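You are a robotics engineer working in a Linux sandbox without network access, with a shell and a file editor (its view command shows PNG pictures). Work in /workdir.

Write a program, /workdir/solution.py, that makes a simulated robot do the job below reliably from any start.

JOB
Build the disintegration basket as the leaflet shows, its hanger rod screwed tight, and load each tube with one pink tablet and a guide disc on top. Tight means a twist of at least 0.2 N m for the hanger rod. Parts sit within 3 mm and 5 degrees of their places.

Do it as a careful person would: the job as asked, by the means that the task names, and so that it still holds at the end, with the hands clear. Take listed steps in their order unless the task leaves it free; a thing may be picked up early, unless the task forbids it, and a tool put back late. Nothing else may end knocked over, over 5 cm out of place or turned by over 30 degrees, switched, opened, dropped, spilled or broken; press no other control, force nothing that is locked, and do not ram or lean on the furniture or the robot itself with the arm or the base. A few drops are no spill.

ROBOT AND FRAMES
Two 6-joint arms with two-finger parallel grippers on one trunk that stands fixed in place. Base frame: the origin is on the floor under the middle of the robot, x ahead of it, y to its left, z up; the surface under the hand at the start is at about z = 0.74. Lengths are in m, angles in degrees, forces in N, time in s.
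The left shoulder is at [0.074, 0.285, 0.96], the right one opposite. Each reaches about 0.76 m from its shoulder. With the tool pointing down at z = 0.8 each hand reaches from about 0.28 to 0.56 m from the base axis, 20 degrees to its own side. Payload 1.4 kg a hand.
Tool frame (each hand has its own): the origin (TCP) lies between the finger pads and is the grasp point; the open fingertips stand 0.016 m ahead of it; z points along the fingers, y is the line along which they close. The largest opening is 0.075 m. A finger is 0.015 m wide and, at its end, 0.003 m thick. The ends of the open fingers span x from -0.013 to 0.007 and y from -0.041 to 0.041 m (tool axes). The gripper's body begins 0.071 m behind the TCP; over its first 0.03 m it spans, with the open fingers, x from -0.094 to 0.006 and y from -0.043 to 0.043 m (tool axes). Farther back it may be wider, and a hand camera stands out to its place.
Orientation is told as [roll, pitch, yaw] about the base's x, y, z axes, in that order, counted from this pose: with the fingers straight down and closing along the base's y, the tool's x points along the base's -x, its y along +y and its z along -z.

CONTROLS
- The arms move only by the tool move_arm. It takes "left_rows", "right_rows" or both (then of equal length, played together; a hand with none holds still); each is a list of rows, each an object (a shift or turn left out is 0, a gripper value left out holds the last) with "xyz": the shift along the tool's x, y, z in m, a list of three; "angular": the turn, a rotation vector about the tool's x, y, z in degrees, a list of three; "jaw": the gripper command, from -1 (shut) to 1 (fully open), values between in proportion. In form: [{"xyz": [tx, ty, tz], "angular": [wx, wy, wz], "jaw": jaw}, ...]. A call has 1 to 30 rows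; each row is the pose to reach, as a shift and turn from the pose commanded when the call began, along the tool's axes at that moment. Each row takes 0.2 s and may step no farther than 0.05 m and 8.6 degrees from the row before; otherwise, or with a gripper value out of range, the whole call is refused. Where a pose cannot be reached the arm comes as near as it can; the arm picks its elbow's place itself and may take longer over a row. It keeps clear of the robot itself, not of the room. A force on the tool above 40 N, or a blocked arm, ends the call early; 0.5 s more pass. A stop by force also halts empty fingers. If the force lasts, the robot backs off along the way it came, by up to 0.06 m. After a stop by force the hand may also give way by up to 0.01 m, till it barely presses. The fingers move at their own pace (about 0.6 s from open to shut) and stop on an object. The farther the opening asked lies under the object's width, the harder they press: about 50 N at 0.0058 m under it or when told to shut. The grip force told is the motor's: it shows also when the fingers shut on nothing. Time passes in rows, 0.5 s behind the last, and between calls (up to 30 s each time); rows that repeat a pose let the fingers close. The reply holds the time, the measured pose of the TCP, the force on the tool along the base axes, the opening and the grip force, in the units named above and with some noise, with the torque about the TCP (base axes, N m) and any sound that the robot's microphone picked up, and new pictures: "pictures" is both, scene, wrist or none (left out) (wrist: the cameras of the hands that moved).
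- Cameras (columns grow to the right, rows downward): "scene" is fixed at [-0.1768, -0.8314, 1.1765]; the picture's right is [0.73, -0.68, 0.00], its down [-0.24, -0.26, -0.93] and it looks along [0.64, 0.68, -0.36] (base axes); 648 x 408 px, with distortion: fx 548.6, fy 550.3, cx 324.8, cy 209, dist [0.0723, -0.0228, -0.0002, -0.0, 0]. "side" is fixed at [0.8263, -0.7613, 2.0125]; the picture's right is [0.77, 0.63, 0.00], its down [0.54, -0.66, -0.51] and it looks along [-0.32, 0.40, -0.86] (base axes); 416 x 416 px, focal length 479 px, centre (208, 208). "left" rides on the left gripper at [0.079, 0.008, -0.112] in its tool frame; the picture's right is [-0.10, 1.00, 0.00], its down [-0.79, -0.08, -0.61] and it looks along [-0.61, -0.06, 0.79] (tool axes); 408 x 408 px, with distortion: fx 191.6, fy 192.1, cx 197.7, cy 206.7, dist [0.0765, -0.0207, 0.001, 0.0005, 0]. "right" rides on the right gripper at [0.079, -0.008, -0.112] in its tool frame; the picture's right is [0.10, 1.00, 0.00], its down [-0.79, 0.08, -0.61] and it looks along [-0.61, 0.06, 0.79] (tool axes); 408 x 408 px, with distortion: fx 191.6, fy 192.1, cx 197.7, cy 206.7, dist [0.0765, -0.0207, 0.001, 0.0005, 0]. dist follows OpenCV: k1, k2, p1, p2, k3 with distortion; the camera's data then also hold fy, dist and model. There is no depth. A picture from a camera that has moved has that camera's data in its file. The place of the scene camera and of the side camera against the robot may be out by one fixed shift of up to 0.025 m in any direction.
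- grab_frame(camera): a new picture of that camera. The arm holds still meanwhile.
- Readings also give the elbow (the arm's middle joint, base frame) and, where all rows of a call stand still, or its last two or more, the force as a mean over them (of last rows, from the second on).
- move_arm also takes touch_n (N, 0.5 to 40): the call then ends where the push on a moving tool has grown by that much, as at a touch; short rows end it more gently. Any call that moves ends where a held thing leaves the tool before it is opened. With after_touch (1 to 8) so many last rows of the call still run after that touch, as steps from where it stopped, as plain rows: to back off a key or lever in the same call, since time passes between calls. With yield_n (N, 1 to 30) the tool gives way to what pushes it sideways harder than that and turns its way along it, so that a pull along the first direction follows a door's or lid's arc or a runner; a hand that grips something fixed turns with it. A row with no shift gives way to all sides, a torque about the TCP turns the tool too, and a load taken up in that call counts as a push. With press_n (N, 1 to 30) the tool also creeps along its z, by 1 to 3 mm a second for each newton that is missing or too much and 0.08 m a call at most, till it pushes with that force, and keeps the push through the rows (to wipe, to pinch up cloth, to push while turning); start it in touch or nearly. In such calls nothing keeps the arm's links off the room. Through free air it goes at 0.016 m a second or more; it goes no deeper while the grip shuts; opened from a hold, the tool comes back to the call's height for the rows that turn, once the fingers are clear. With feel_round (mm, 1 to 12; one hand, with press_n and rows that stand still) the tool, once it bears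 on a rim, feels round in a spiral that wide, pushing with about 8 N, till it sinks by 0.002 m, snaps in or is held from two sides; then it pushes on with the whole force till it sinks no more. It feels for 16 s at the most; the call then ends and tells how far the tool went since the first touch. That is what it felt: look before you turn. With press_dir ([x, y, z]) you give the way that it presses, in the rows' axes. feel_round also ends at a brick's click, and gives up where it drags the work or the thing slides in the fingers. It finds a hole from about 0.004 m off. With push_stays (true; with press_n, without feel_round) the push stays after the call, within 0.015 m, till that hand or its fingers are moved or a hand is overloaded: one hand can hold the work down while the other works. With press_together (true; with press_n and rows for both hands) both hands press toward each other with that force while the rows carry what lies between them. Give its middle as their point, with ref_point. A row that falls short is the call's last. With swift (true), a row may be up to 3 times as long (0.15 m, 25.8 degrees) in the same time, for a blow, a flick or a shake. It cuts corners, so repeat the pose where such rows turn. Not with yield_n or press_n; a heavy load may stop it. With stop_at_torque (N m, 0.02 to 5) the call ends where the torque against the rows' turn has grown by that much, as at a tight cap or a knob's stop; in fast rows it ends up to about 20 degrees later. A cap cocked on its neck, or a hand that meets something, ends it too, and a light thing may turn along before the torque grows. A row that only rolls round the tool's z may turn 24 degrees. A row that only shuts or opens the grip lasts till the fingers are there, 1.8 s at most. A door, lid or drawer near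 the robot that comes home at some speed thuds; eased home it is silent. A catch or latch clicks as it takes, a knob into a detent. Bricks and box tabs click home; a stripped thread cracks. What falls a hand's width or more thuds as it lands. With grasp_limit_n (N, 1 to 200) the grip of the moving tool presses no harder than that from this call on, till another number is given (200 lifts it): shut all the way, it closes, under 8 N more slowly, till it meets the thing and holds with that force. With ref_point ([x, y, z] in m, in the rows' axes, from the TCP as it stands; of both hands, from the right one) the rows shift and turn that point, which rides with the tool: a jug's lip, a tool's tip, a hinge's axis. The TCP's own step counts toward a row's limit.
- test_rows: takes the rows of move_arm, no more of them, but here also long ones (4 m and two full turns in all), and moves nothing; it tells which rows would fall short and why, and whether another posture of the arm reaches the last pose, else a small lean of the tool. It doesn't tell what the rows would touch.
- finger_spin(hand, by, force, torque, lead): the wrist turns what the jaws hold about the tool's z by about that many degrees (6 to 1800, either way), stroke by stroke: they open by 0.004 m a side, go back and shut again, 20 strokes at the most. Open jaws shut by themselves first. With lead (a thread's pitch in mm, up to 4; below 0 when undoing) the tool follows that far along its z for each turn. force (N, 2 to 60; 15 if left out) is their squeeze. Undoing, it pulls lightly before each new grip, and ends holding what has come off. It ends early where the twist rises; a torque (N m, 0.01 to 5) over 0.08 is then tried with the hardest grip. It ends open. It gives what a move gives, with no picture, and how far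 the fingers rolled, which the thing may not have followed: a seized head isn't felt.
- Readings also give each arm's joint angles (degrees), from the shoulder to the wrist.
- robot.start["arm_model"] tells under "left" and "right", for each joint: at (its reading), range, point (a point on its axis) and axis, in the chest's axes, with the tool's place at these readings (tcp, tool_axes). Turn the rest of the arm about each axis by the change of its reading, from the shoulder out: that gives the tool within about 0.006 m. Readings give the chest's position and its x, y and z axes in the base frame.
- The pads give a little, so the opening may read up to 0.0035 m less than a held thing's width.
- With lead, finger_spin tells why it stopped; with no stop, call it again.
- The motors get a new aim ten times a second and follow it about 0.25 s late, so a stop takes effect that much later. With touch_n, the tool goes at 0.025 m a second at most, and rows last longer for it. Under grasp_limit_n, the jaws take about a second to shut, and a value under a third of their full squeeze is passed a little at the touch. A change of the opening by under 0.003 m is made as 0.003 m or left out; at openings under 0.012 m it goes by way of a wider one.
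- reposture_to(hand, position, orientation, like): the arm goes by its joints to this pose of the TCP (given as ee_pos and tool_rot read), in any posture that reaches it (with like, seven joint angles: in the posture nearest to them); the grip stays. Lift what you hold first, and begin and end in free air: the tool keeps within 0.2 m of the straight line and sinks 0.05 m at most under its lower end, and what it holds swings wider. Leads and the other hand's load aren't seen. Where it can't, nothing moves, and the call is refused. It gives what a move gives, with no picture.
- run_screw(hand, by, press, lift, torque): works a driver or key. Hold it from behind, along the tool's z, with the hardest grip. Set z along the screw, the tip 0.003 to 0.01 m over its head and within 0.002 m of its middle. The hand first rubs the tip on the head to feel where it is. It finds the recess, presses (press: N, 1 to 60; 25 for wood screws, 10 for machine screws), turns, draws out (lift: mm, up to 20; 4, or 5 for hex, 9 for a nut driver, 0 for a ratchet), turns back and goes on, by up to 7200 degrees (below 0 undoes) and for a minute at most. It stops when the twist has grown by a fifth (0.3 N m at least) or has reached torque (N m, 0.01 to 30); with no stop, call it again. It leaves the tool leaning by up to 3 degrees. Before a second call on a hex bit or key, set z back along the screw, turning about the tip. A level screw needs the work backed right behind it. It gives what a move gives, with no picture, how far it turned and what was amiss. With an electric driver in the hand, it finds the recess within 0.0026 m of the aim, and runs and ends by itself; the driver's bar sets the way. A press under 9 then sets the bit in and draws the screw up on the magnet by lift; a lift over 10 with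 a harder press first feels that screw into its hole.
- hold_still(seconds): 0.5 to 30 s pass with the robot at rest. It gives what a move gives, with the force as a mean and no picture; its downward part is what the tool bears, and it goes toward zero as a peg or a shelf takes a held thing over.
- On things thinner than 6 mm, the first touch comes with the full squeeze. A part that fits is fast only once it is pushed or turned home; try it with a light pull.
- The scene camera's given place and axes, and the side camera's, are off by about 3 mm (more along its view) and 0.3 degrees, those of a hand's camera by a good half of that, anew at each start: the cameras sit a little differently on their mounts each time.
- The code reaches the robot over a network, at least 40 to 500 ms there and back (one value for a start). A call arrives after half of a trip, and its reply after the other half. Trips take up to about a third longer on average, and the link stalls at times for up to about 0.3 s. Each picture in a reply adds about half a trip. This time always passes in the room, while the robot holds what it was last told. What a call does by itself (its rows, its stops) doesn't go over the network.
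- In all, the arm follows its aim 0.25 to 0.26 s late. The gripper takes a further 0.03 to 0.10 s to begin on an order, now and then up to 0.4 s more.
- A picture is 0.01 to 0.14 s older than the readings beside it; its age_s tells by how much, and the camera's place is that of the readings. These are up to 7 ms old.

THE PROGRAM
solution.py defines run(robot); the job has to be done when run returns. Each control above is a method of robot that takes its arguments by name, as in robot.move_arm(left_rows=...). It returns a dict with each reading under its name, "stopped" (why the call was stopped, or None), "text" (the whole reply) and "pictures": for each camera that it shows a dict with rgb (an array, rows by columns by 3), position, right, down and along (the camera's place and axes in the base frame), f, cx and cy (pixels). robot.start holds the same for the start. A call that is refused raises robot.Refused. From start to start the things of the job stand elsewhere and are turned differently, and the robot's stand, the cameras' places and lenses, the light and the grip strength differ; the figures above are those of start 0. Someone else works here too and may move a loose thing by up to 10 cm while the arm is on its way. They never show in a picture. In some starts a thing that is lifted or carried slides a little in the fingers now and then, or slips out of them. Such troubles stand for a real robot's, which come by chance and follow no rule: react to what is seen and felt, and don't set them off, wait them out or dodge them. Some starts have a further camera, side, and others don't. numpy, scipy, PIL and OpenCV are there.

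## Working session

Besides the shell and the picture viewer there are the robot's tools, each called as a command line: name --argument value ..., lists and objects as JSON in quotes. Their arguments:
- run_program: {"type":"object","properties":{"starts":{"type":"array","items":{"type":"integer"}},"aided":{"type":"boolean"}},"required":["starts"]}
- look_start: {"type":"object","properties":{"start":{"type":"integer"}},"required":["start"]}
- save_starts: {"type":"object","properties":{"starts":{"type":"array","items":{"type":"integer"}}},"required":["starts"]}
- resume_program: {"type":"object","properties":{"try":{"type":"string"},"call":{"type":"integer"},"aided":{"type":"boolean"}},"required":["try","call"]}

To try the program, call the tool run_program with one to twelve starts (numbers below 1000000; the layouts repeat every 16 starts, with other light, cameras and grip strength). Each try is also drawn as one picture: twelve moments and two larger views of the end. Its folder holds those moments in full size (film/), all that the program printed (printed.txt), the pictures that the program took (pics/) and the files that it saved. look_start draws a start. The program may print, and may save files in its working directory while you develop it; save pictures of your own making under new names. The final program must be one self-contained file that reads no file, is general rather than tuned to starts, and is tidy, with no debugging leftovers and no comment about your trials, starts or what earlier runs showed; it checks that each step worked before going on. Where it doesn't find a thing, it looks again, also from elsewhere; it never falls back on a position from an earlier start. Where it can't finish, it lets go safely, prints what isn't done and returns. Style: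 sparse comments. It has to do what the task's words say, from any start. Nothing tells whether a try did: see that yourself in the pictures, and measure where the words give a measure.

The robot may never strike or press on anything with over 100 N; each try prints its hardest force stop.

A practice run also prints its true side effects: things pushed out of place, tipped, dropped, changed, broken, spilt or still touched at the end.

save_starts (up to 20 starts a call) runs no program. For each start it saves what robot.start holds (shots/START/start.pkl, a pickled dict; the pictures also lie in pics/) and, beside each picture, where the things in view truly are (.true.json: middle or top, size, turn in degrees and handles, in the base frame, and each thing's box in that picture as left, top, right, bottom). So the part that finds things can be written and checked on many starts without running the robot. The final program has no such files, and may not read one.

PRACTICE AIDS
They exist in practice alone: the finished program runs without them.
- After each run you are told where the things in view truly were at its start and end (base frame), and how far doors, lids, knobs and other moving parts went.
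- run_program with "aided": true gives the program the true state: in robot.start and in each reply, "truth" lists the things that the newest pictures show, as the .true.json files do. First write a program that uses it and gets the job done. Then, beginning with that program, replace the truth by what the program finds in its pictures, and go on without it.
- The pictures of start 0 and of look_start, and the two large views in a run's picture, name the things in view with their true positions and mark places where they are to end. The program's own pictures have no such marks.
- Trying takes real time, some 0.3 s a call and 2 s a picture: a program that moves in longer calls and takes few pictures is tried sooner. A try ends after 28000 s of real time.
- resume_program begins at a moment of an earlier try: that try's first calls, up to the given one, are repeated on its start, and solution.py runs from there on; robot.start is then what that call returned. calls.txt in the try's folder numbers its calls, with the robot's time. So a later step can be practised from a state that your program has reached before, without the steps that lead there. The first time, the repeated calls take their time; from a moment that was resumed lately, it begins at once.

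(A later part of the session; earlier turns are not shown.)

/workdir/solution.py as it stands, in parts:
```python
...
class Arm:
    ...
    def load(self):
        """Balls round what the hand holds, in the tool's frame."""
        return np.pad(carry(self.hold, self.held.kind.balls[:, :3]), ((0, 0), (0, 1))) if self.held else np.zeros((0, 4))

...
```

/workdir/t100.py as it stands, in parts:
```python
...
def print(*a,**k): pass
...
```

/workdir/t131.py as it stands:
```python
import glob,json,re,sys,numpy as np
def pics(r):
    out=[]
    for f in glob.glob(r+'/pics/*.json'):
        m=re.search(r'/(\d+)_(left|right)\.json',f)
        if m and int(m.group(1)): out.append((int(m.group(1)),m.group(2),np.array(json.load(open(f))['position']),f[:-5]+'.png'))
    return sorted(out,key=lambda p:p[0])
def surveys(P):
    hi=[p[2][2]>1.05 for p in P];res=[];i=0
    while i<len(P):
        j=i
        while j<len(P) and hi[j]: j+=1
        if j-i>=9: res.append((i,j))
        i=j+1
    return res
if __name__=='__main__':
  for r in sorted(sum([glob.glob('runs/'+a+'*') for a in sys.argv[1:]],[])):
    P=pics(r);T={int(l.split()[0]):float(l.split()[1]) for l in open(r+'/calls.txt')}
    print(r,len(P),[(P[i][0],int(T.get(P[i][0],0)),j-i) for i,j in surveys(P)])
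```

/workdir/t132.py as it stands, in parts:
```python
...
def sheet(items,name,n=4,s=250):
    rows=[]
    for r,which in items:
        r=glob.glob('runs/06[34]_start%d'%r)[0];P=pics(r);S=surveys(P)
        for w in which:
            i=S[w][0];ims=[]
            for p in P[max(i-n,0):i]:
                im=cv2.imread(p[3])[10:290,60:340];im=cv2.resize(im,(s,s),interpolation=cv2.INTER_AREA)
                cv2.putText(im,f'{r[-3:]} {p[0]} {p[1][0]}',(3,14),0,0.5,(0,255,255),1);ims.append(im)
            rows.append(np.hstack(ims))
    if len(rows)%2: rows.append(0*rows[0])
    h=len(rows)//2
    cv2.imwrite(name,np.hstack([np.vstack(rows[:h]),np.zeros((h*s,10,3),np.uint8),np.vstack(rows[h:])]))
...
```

View /workdir/v/s1.png

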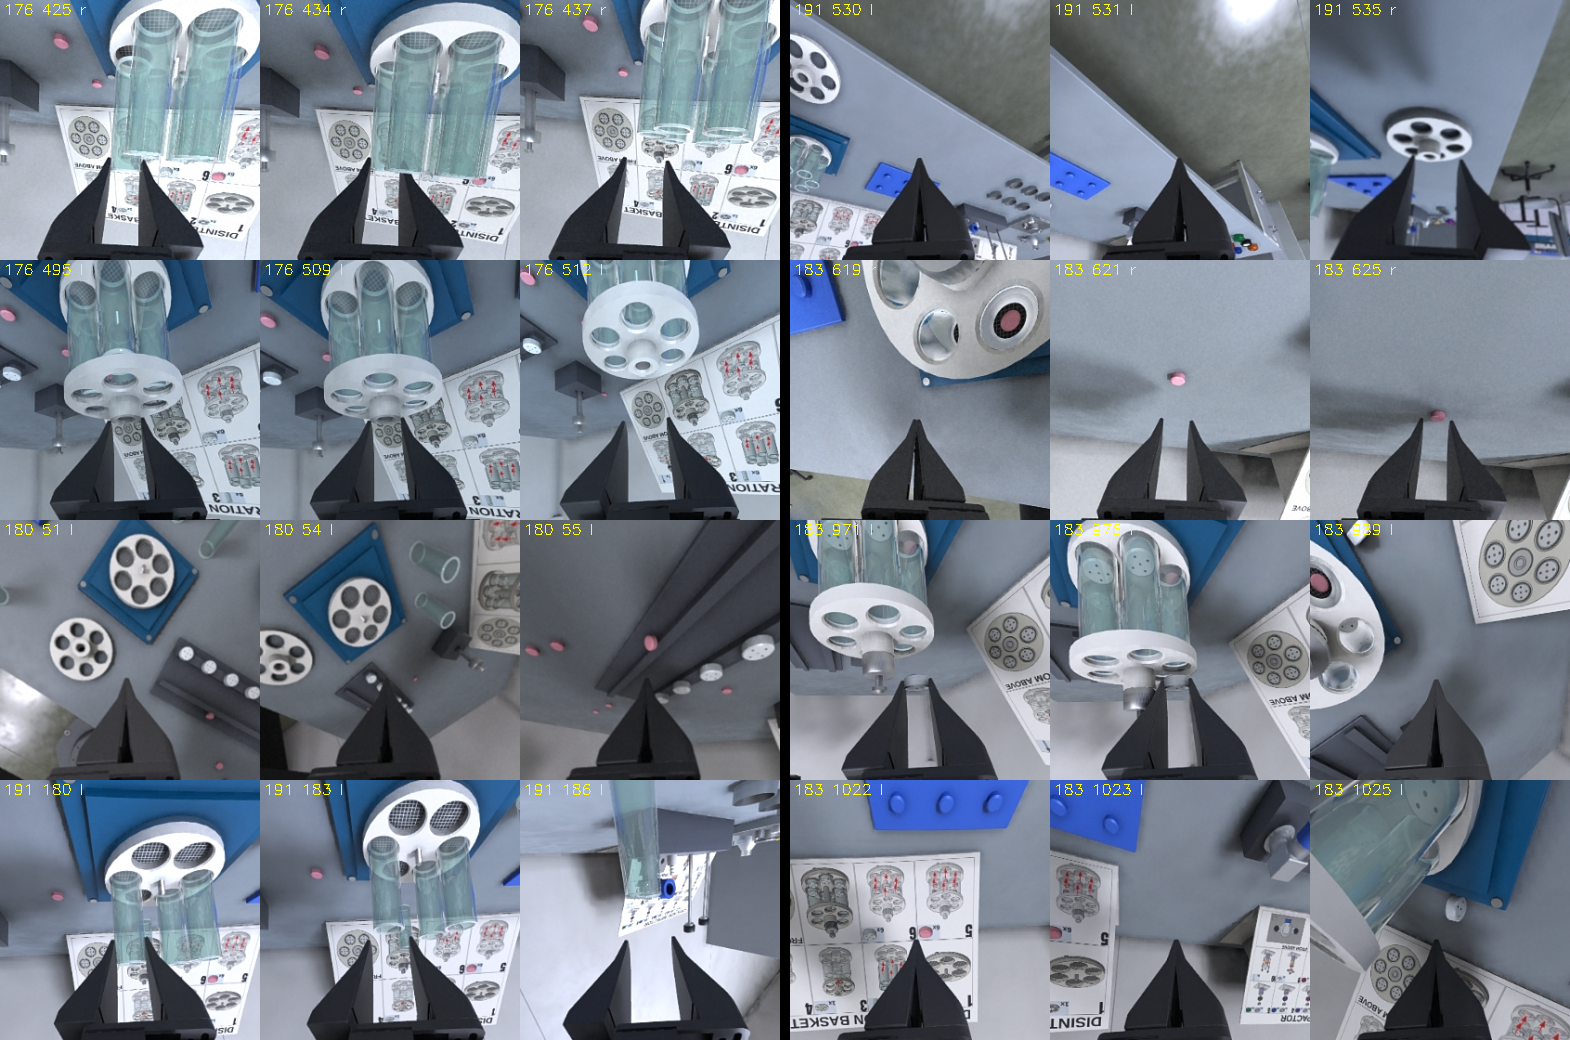

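View /workdir/v/s2.png

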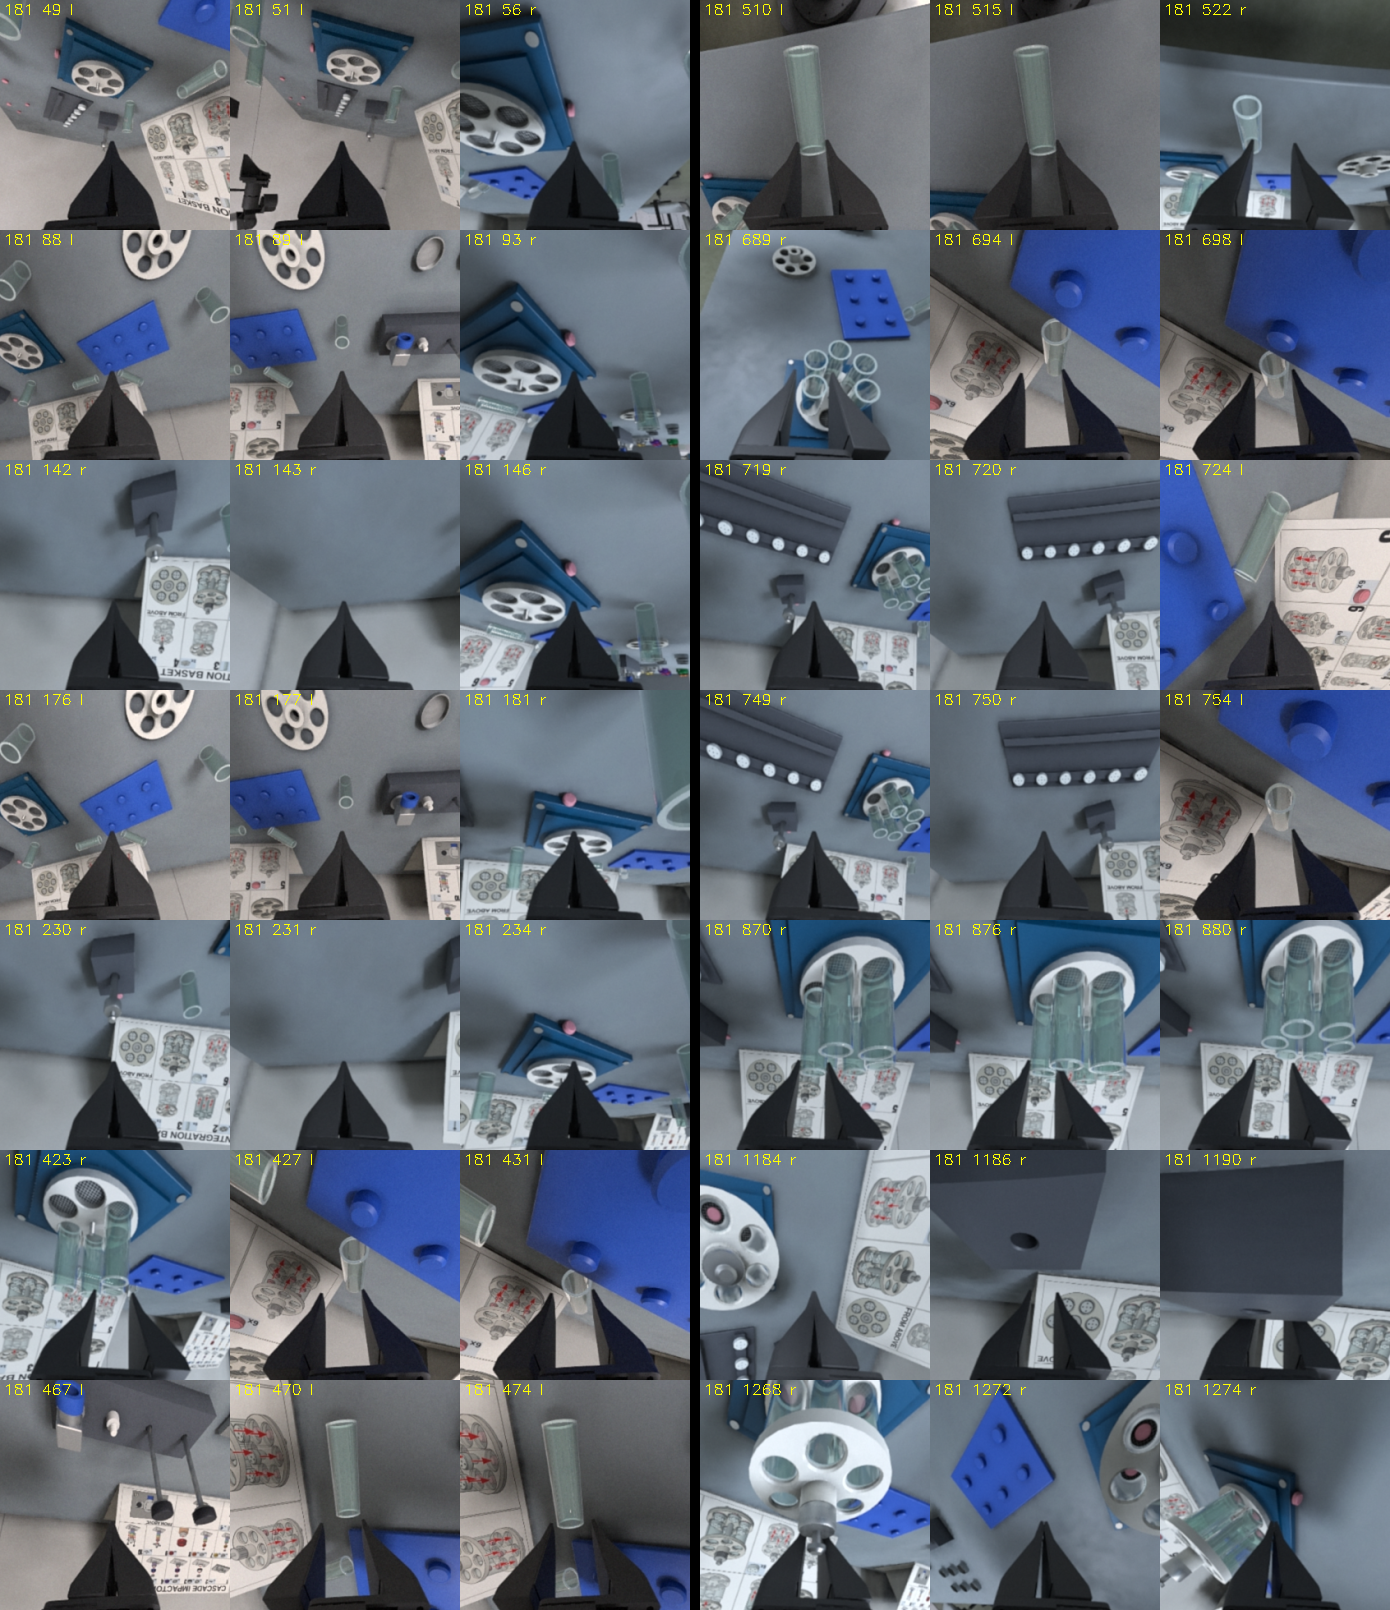

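run_program --starts '[186,187,188,189,190]' --aided false

```text
start 186: the program ran to its end; ended at 1865 s after 807 calls; force stops 0; side effects: none; picture: runs/065_start186/film.png
truly, at the start (base frame, m): basket tube middle [0.501, 0.215, 0.787], turned 9.0 degrees; pink test tablet middle [0.24, -0.292, 0.743], turned -34.0 degrees; guide disc middle [0.357, -0.151, 0.759], turned -84.0 degrees; basket tube middle [0.502, 0.365, 0.779], turned 149.0 degrees; pink test tablet middle [0.315, -0.142, 0.749], turned 140.0 degrees; guide disc middle [0.362, -0.197, 0.759], turned -84.0 degrees; basket tube middle [0.313, 0.371, 0.779], turned 2.0 degrees; pink test tablet middle [0.48, -0.266, 0.743], turned -11.0 degrees; guide disc middle [0.366, -0.243, 0.759], turned -84.0 degrees; basket tube middle [0.25, -0.022, 0.779], turned -115.0 degrees; pink test tablet middle [0.387, -0.098, 0.743], turned 169.0 degrees; guide disc middle [0.371, -0.288, 0.759], turned -84.0 degrees; basket tube middle [0.324, -0.009, 0.779], turned 10.0 degrees; pink test tablet middle [0.454, -0.389, 0.743], turned 43.0 degrees; guide disc middle [0.376, -0.334, 0.759], turned -84.0 degrees; basket tube middle [0.301, 0.076, 0.779], turned 173.0 degrees
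truly, at the end (base frame, m): basket tube middle [0.45, -0.04, 0.799], turned 30.0 degrees; pink test tablet middle [0.428, 0.005, 0.763], turned 35.0 degrees; guide disc middle [0.424, 0.006, 0.771], turned -78.0 degrees; basket tube middle [0.451, 0.021, 0.799], turned 108.0 degrees; pink test tablet middle [0.478, -0.025, 0.763], turned 99.0 degrees; guide disc middle [0.422, -0.025, 0.771], turned -74.0 degrees; basket tube middle [0.423, -0.025, 0.799], turned -98.0 degrees; pink test tablet middle [0.477, 0.006, 0.763], turned 17.0 degrees; guide disc middle [0.45, -0.04, 0.771], turned -147.0 degrees; basket tube middle [0.424, 0.006, 0.799], turned -165.0 degrees; pink test tablet middle [0.452, -0.039, 0.763], turned 97.0 degrees; guide disc middle [0.477, -0.025, 0.771], turned -79.0 degrees; basket tube middle [0.477, -0.025, 0.799], turned 39.0 degrees; pink test tablet middle [0.425, -0.023, 0.763], turned 82.0 degrees; guide disc middle [0.451, 0.022, 0.771], turned -3.0 degrees; basket tube middle [0.478, 0.006, 0.799], turned -178.0 degrees
The basket is built and loaded.

start 187: the program ran to its end; ended at 2113 s after 1007 calls; force stops 0; side effects: none; picture: runs/065_start187/film.png
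truly, at the start (base frame, m): basket tube middle [0.617, 0.264, 0.779], turned -51.0 degrees; pink test tablet middle [0.47, -0.287, 0.743], turned -146.0 degrees; guide disc middle [0.38, -0.237, 0.759], turned -83.0 degrees; basket tube middle [0.617, 0.018, 0.779], turned 155.0 degrees; pink test tablet middle [0.64, -0.048, 0.743], turned 170.0 degrees; guide disc middle [0.386, -0.283, 0.759], turned -83.0 degrees; basket tube middle [0.334, -0.024, 0.779], turned 90.0 degrees; pink test tablet middle [0.479, -0.401, 0.743], turned 19.0 degrees; guide disc middle [0.391, -0.329, 0.759], turned -83.0 degrees; basket tube middle [0.404, 0.044, 0.779], turned -82.0 degrees; pink test tablet middle [0.393, -0.095, 0.743], turned 155.0 degrees; guide disc middle [0.396, -0.375, 0.759], turned -83.0 degrees; basket tube middle [0.535, 0.05, 0.779], turned -64.0 degrees; pink test tablet middle [0.451, -0.146, 0.743], turned -105.0 degrees; guide disc middle [0.401, -0.42, 0.759], turned -83.0 degrees; basket tube middle [0.47, 0.04, 0.779], turned -76.0 degrees
truly, at the end (base frame, m): basket tube middle [0.474, -0.076, 0.799], turned -126.0 degrees; guide disc middle [0.501, -0.091, 0.771], turned -150.0 degrees; basket tube middle [0.5, -0.091, 0.799], turned 125.0 degrees; guide disc middle [0.473, -0.076, 0.771], turned -54.0 degrees; basket tube middle [0.527, -0.075, 0.799], turned 79.0 degrees; guide disc middle [0.526, -0.044, 0.771], turned -45.0 degrees; basket tube middle [0.526, -0.044, 0.799], turned -47.0 degrees; guide disc middle [0.473, -0.044, 0.771], turned -95.0 degrees; basket tube middle [0.473, -0.045, 0.799], turned -75.0 degrees; guide disc middle [0.527, -0.075, 0.771], turned -70.0 degrees; basket tube middle [0.5, -0.029, 0.799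], turned -77.0 degrees; guide disc middle [0.5, -0.029, 0.771], turned -9.0 degrees; top plate middle [0.5, -0.06, 0.845], turned -150.0 degrees; hanger rod middle [0.5, -0.06, 0.83], turned -105.0 degrees; tablet board middle [0.364, -0.355, 0.747], turned -83.0 degrees; collection cup middle [0.35, 0.476, 0.746], turned -90.0 degrees
The basket is built and loaded.

start 188: the program ran to its end; ended at 2990 s after 1271 calls; force stops 0; side effects: none; picture: runs/065_start188/film.png
truly, at the start (base frame, m): basket tube middle [0.545, 0.225, 0.753], turned 174.0 degrees; pink test tablet middle [0.56, -0.064, 0.743], turned -121.0 degrees; guide disc middle [0.43, -0.283, 0.759], turned -87.0 degrees; basket tube middle [0.298, -0.114, 0.779], turned -154.0 degrees; pink test tablet middle [0.336, -0.183, 0.743], turned -15.0 degrees; guide disc middle [0.433, -0.329, 0.759], turned -87.0 degrees; basket tube middle [0.329, -0.04, 0.779], turned 74.0 degrees; pink test tablet middle [0.272, -0.041, 0.743], turned 34.0 degrees; guide disc middle [0.435, -0.375, 0.759], turned -87.0 degrees; basket tube middle [0.26, 0.008, 0.779], turned 50.0 degrees; pink test tablet middle [0.287, -0.453, 0.743], turned -162.0 degrees; guide disc middle [0.438, -0.421, 0.759], turned -87.0 degrees; basket tube middle [0.54, 0.033, 0.787], turned 106.0 degrees; pink test tablet middle [0.499, -0.22, 0.743], turned 111.0 degrees; guide disc middle [0.44, -0.467, 0.759], turned -87.0 degrees; basket tube middle [0.373, 0.05, 0.779], turned 139.0 degrees
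truly, at the end (base frame, m): basket tube middle [0.451, -0.141, 0.799], turned 125.0 degrees; pink test tablet middle [0.423, -0.096, 0.763], turned -101.0 degrees; guide disc middle [0.451, -0.141, 0.771], turned -132.0 degrees; basket tube middle [0.477, -0.095, 0.799], turned -116.0 degrees; pink test tablet middle [0.477, -0.094, 0.763], turned -6.0 degrees; guide disc middle [0.477, -0.125, 0.776], turned -117.0 degrees; basket tube middle [0.478, -0.126, 0.799], turned 56.0 degrees; pink test tablet middle [0.45, -0.079, 0.763], turned 46.0 degrees; guide disc middle [0.424, -0.126, 0.771], turned -53.0 degrees; basket tube middle [0.424, -0.094, 0.799], turned 1.0 degrees; pink test tablet middle [0.476, -0.126, 0.763], turned -130.0 degrees; guide disc middle [0.451, -0.079, 0.771], turned 54.0 degrees; basket tube middle [0.424, -0.126, 0.799], turned 152.0 degrees; pink test tablet middle [0.424, -0.127, 0.763], turned 123.0 degrees; guide disc middle [0.478, -0.095, 0.776], turned -68.0 degrees; basket tube middle [0.451, -0.079, 0.799], turned 150.0 degrees
Not done: a disc that may not lie flat on its tablet; a disc that may not lie flat on its tablet

start 189: the program ran to its end; ended at 2208 s after 966 calls; force stops 0; side effects: none; picture: runs/065_start189/film.png
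truly, at the start (base frame, m): basket tube middle [0.471, 0.216, 0.753], turned 108.0 degrees; pink test tablet middle [0.708, -0.096, 0.743], turned -132.0 degrees; guide disc middle [0.508, -0.092, 0.759], turned -108.0 degrees; basket tube middle [0.419, 0.148, 0.753], turned 90.0 degrees; pink test tablet middle [0.678, 0.042, 0.743], turned -140.0 degrees; guide disc middle [0.494, -0.136, 0.759], turned -108.0 degrees; basket tube middle [0.708, 0.458, 0.779], turned 160.0 degrees; pink test tablet middle [0.385, 0.016, 0.743], turned -55.0 degrees; guide disc middle [0.479, -0.18, 0.759], turned -108.0 degrees; basket tube middle [0.426, 0.233, 0.779], turned 99.0 degrees; pink test tablet middle [0.437, 0.096, 0.743], turned -103.0 degrees; guide disc middle [0.465, -0.224, 0.759], turned -108.0 degrees; basket tube middle [0.384, 0.069, 0.779], turned -24.0 degrees; pink test tablet middle [0.666, 0.093, 0.743], turned 16.0 degrees; guide disc middle [0.451, -0.267, 0.759], turned -108.0 degrees; basket tube middle [0.621, 0.494, 0.779], turned 52.0 degrees
truly, at the end (base frame, m): basket tube middle [0.551, 0.122, 0.799], turned -32.0 degrees; pink test tablet middle [0.577, 0.075, 0.763], turned -104.0 degrees; guide disc middle [0.523, 0.106, 0.771], turned -100.0 degrees; basket tube middle [0.55, 0.06, 0.799], turned -3.0 degrees; guide disc middle [0.551, 0.122, 0.771], turned -136.0 degrees; basket tube middle [0.523, 0.075, 0.799], turned 82.0 degrees; guide disc middle [0.578, 0.106, 0.771], turned -127.0 degrees; basket tube middle [0.577, 0.106, 0.799], turned 89.0 degrees; guide disc middle [0.577, 0.076, 0.771], turned -59.0 degrees; basket tube middle [0.577, 0.075, 0.799], turned -54.0 degrees; guide disc middle [0.522, 0.075, 0.771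], turned -97.0 degrees; basket tube middle [0.523, 0.106, 0.799], turned 11.0 degrees; guide disc middle [0.55, 0.06, 0.771], turned -32.0 degrees; top plate middle [0.55, 0.09, 0.845], turned 150.0 degrees; hanger rod middle [0.55, 0.09, 0.829], turned 148.0 degrees; collection cup middle [0.4, 0.626, 0.746], turned -90.0 degrees
The basket is built and loaded.

start 190: the program ran to its end; ended at 1635 s after 817 calls; force stops 0; side effects: none; picture: runs/065_start190/film.png
truly, at the start (base frame, m): basket tube middle [0.409, 0.181, 0.779], turned -45.0 degrees; pink test tablet middle [0.36, -0.208, 0.749], turned 13.0 degrees; guide disc middle [0.39, -0.105, 0.759], turned -90.0 degrees; basket tube middle [0.551, 0.348, 0.787], turned -178.0 degrees; pink test tablet middle [0.275, -0.219, 0.743], turned -122.0 degrees; guide disc middle [0.39, -0.151, 0.759], turned -90.0 degrees; basket tube middle [0.318, -0.014, 0.779], turned 173.0 degrees; pink test tablet middle [0.466, -0.149, 0.743], turned 11.0 degrees; guide disc middle [0.39, -0.197, 0.759], turned -90.0 degrees; basket tube middle [0.552, 0.069, 0.779], turned -96.0 degrees; pink test tablet middle [0.265, 0.021, 0.743], turned 25.0 degrees; guide disc middle [0.39, -0.243, 0.759], turned -90.0 degrees; basket tube middle [0.563, -0.012, 0.779], turned 78.0 degrees; pink test tablet middle [0.486, -0.287, 0.743], turned 74.0 degrees; guide disc middle [0.39, -0.289, 0.759], turned -90.0 degrees; basket tube middle [0.555, 0.183, 0.779], turned 156.0 degrees
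truly, at the end (base frame, m): basket tube middle [0.477, 0.056, 0.799], turned -53.0 degrees; pink test tablet middle [0.423, 0.024, 0.763], turned 21.0 degrees; guide disc middle [0.424, 0.056, 0.771], turned -65.0 degrees; basket tube middle [0.423, 0.025, 0.799], turned 141.0 degrees; guide disc middle [0.45, 0.07, 0.771], turned -113.0 degrees; basket tube middle [0.476, 0.024, 0.799], turned -158.0 degrees; pink test tablet middle [0.451, 0.071, 0.763], turned 59.0 degrees; guide disc middle [0.477, 0.025, 0.771], turned -66.0 degrees; basket tube middle [0.424, 0.056, 0.799], turned -87.0 degrees; pink test tablet middle [0.478, 0.024, 0.763], turned 66.0 degrees; guide disc middle [0.423, 0.025, 0.771], turned -74.0 degrees; basket tube middle [0.45, 0.009, 0.799], turned 77.0 degrees; pink test tablet middle [0.451, 0.01, 0.763], turned 84.0 degrees; guide disc middle [0.477, 0.056, 0.771], turned -51.0 degrees; basket tube middle [0.45, 0.071, 0.799], turned 135.0 degrees; pink test tablet middle [0.478, 0.056, 0.763], turned 174.0 degrees
The basket is built and loaded.
```

```bash
cd /workdir; cat > t133.py <<'E'
from t131 import *
import cv2
P=[p for p in pics('runs/064_start183') if p[0]>=955 and (p[2][2]<1.05)]
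ims=[]
for p in P[:24]:
    im=cv2.resize(cv2.imread(p[3])[10:290,60:340],(240,240),interpolation=cv2.INTER_AREA);cv2.putText(im,f'{p[0]} {p[1][0]}',(3,14),0,0.5,(0,255,255),1);ims.append(im)
while len(ims)%6: ims.append(0*ims[0])
cv2.imwrite('v/s3.png',np.vstack([np.hstack(ims[i:i+6]) for i in range(0,len(ims),6)]));print(len(P),[p[0] for p in P])
E
python t133.py; python t131.py 065
```

```text
22 [955, 957, 961, 971, 976, 989, 1010, 1011, 1012, 1013, 1014, 1019, 1020, 1021, 1022, 1023, 1025, 1053, 1058, 1073, 1078, 1086]
runs/065_start186 177 [(4, 11, 14), (316, 705, 14)]
runs/065_start187 219 [(4, 10, 14), (337, 723, 14), (400, 856, 14), (459, 985, 14)]
runs/065_start188 221 [(4, 11, 14), (258, 597, 14), (344, 772, 14)]
runs/065_start189 227 [(3, 7, 14), (332, 792, 14), (402, 937, 14), (534, 1238, 14)]
runs/065_start190 167 [(4, 11, 14), (298, 564, 14)]
```

```bash
cd /workdir; cat > t134.py <<'E'
from t131 import *
import cv2
def tile(P,tag,s=200):
    ims=[]
    for p in P:
        im=cv2.resize(cv2.imread(p[3])[0:290,55:345],(s,s),interpolation=cv2.INTER_AREA);cv2.putText(im,f'{tag} {p[0]} {p[1][0]}',(3,14),0,0.5,(0,255,255),1);ims.append(im)
    return ims
ims=[]
for r,ws in ((187,(1,2,3)),(188,(1,2)),(189,(1,2,3))):
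    P=pics('runs/065_start%d'%r);S=surveys(P)
    for w in ws: ims+=tile(P[S[w][0]-4:S[w][0]],r)
cv2.imwrite('v/s4.png',np.vstack([np.hstack(ims[i:i+8]) for i in range(0,len(ims),8)]))
P=pics('runs/065_start188');ims=[]
for h in ((.477,-.125),(.478,-.095)):
    D=[p for p in P if p[0]>800 and p[2][2]>0.9 and np.hypot(*(p[2][:2]-h))<0.014]
    print(h,[p[0] for p in D])
    for p in (D[0],D[len(D)//2],D[-1]):
        j=json.load(open(p[3][:-4]+'.json'));d=np.array([*h,.78])-p[2];z=d@j['along'];u,v=int(j['cx']+j['f']*(d@j['right'])/z),int(j['cy']+j['f']*(d@j['down'])/z)
        im=cv2.resize(cv2.getRectSubPix(cv2.imread(p[3]),(80,80),(u,v)),(260,260),interpolation=cv2.INTER_CUBIC);cv2.putText(im,str(p[0]),(3,14),0,0.5,(0,255,255),1);ims.append(im)
cv2.imwrite('v/s5.png',np.hstack(ims))
E
python t134.py; cmp solution.py runs/065_start190/solution.py && cmp solution.py runs/063_start176/solution.py && echo same
```

```text
(0.477, -0.125) [822, 843, 866, 887, 908, 932, 952, 975, 995, 1018, 1020]
(0.478, -0.095) [1086, 1107, 1129, 1150, 1174, 1194, 1217, 1240, 1263, 1287, 1310]
same
```

View /workdir/v/s3.png

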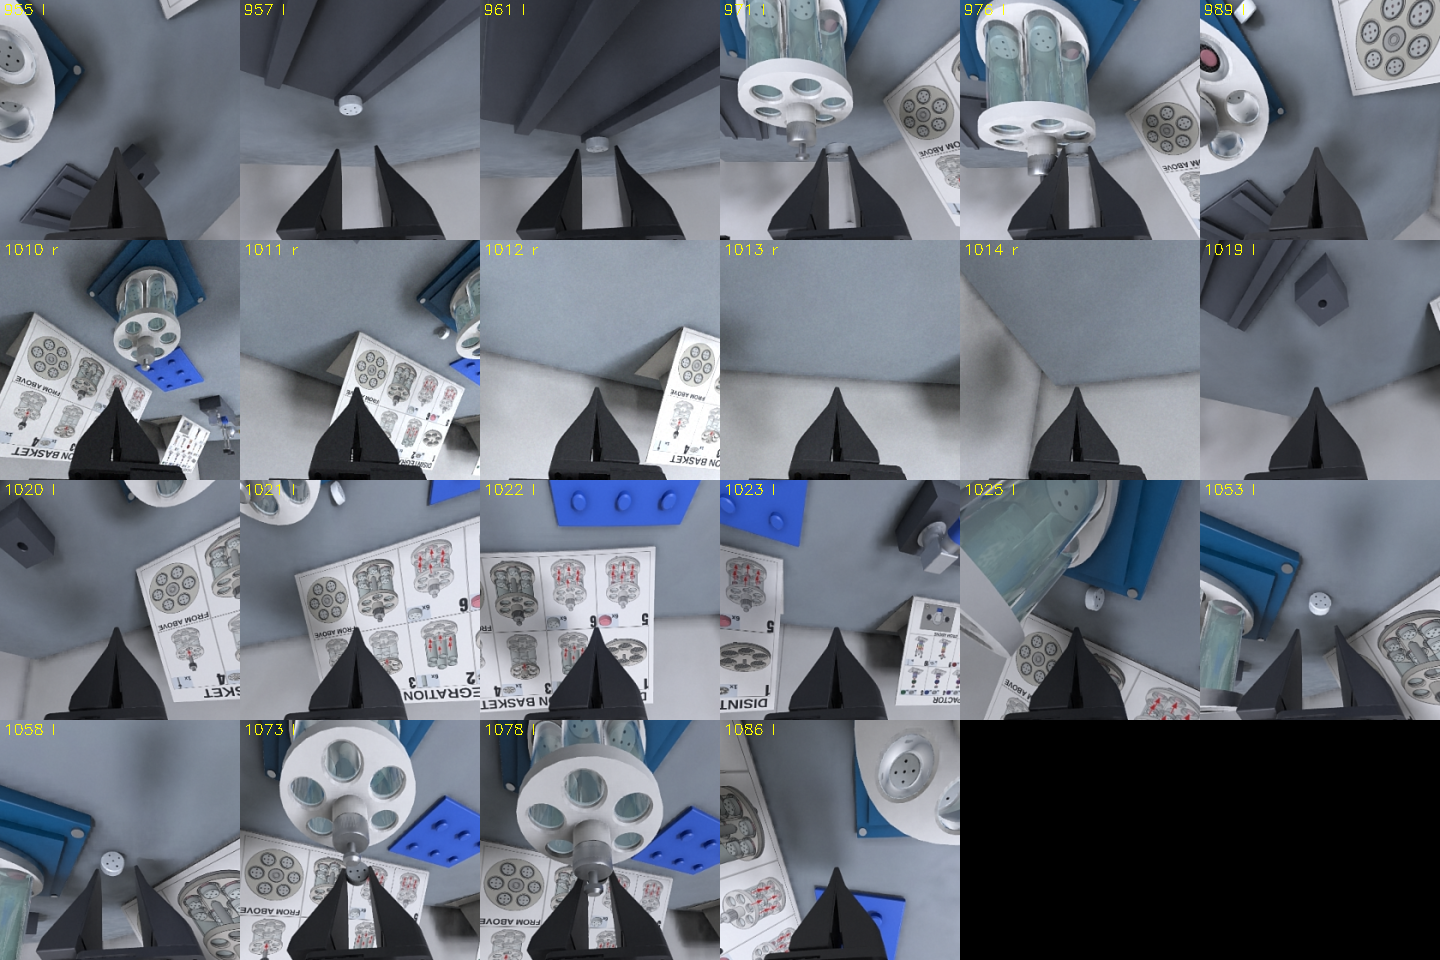

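View /workdir/v/s5.png

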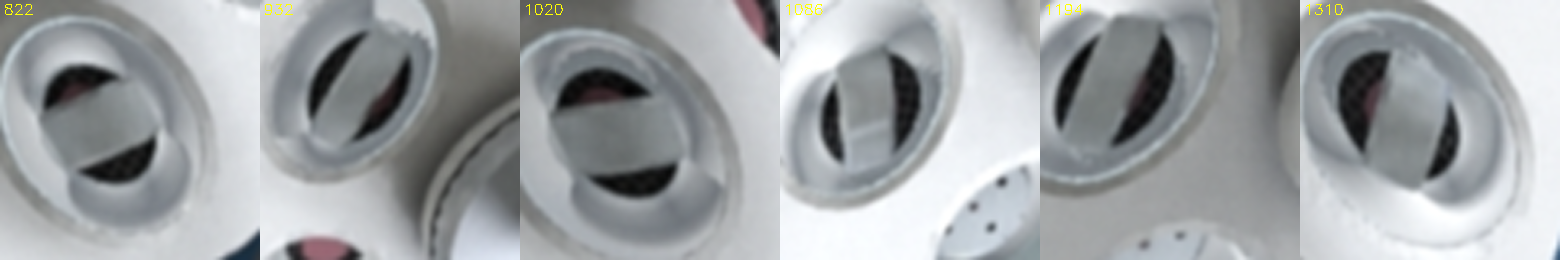

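View /workdir/v/s4.png

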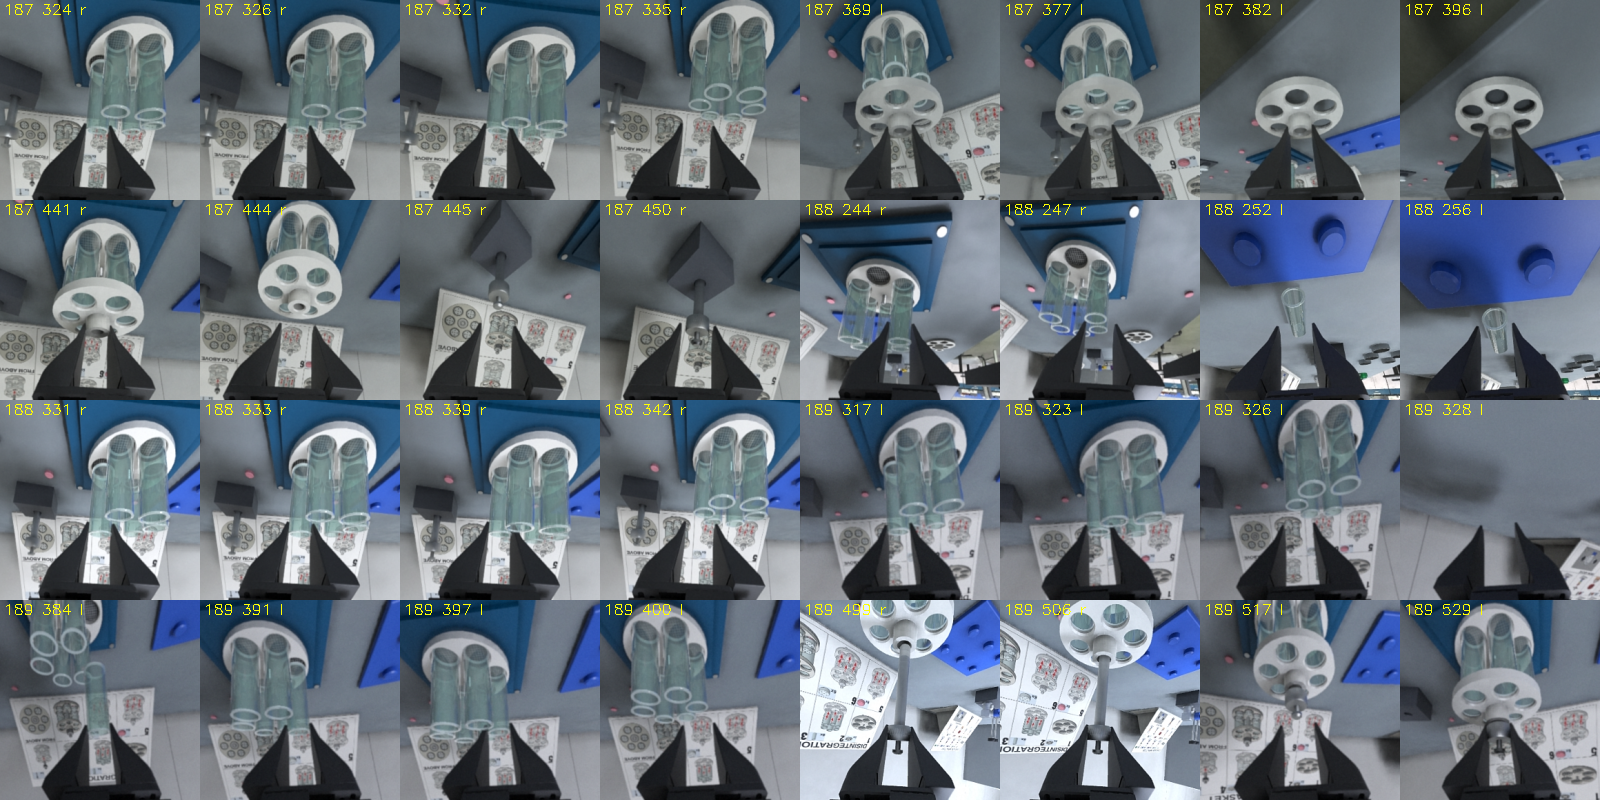

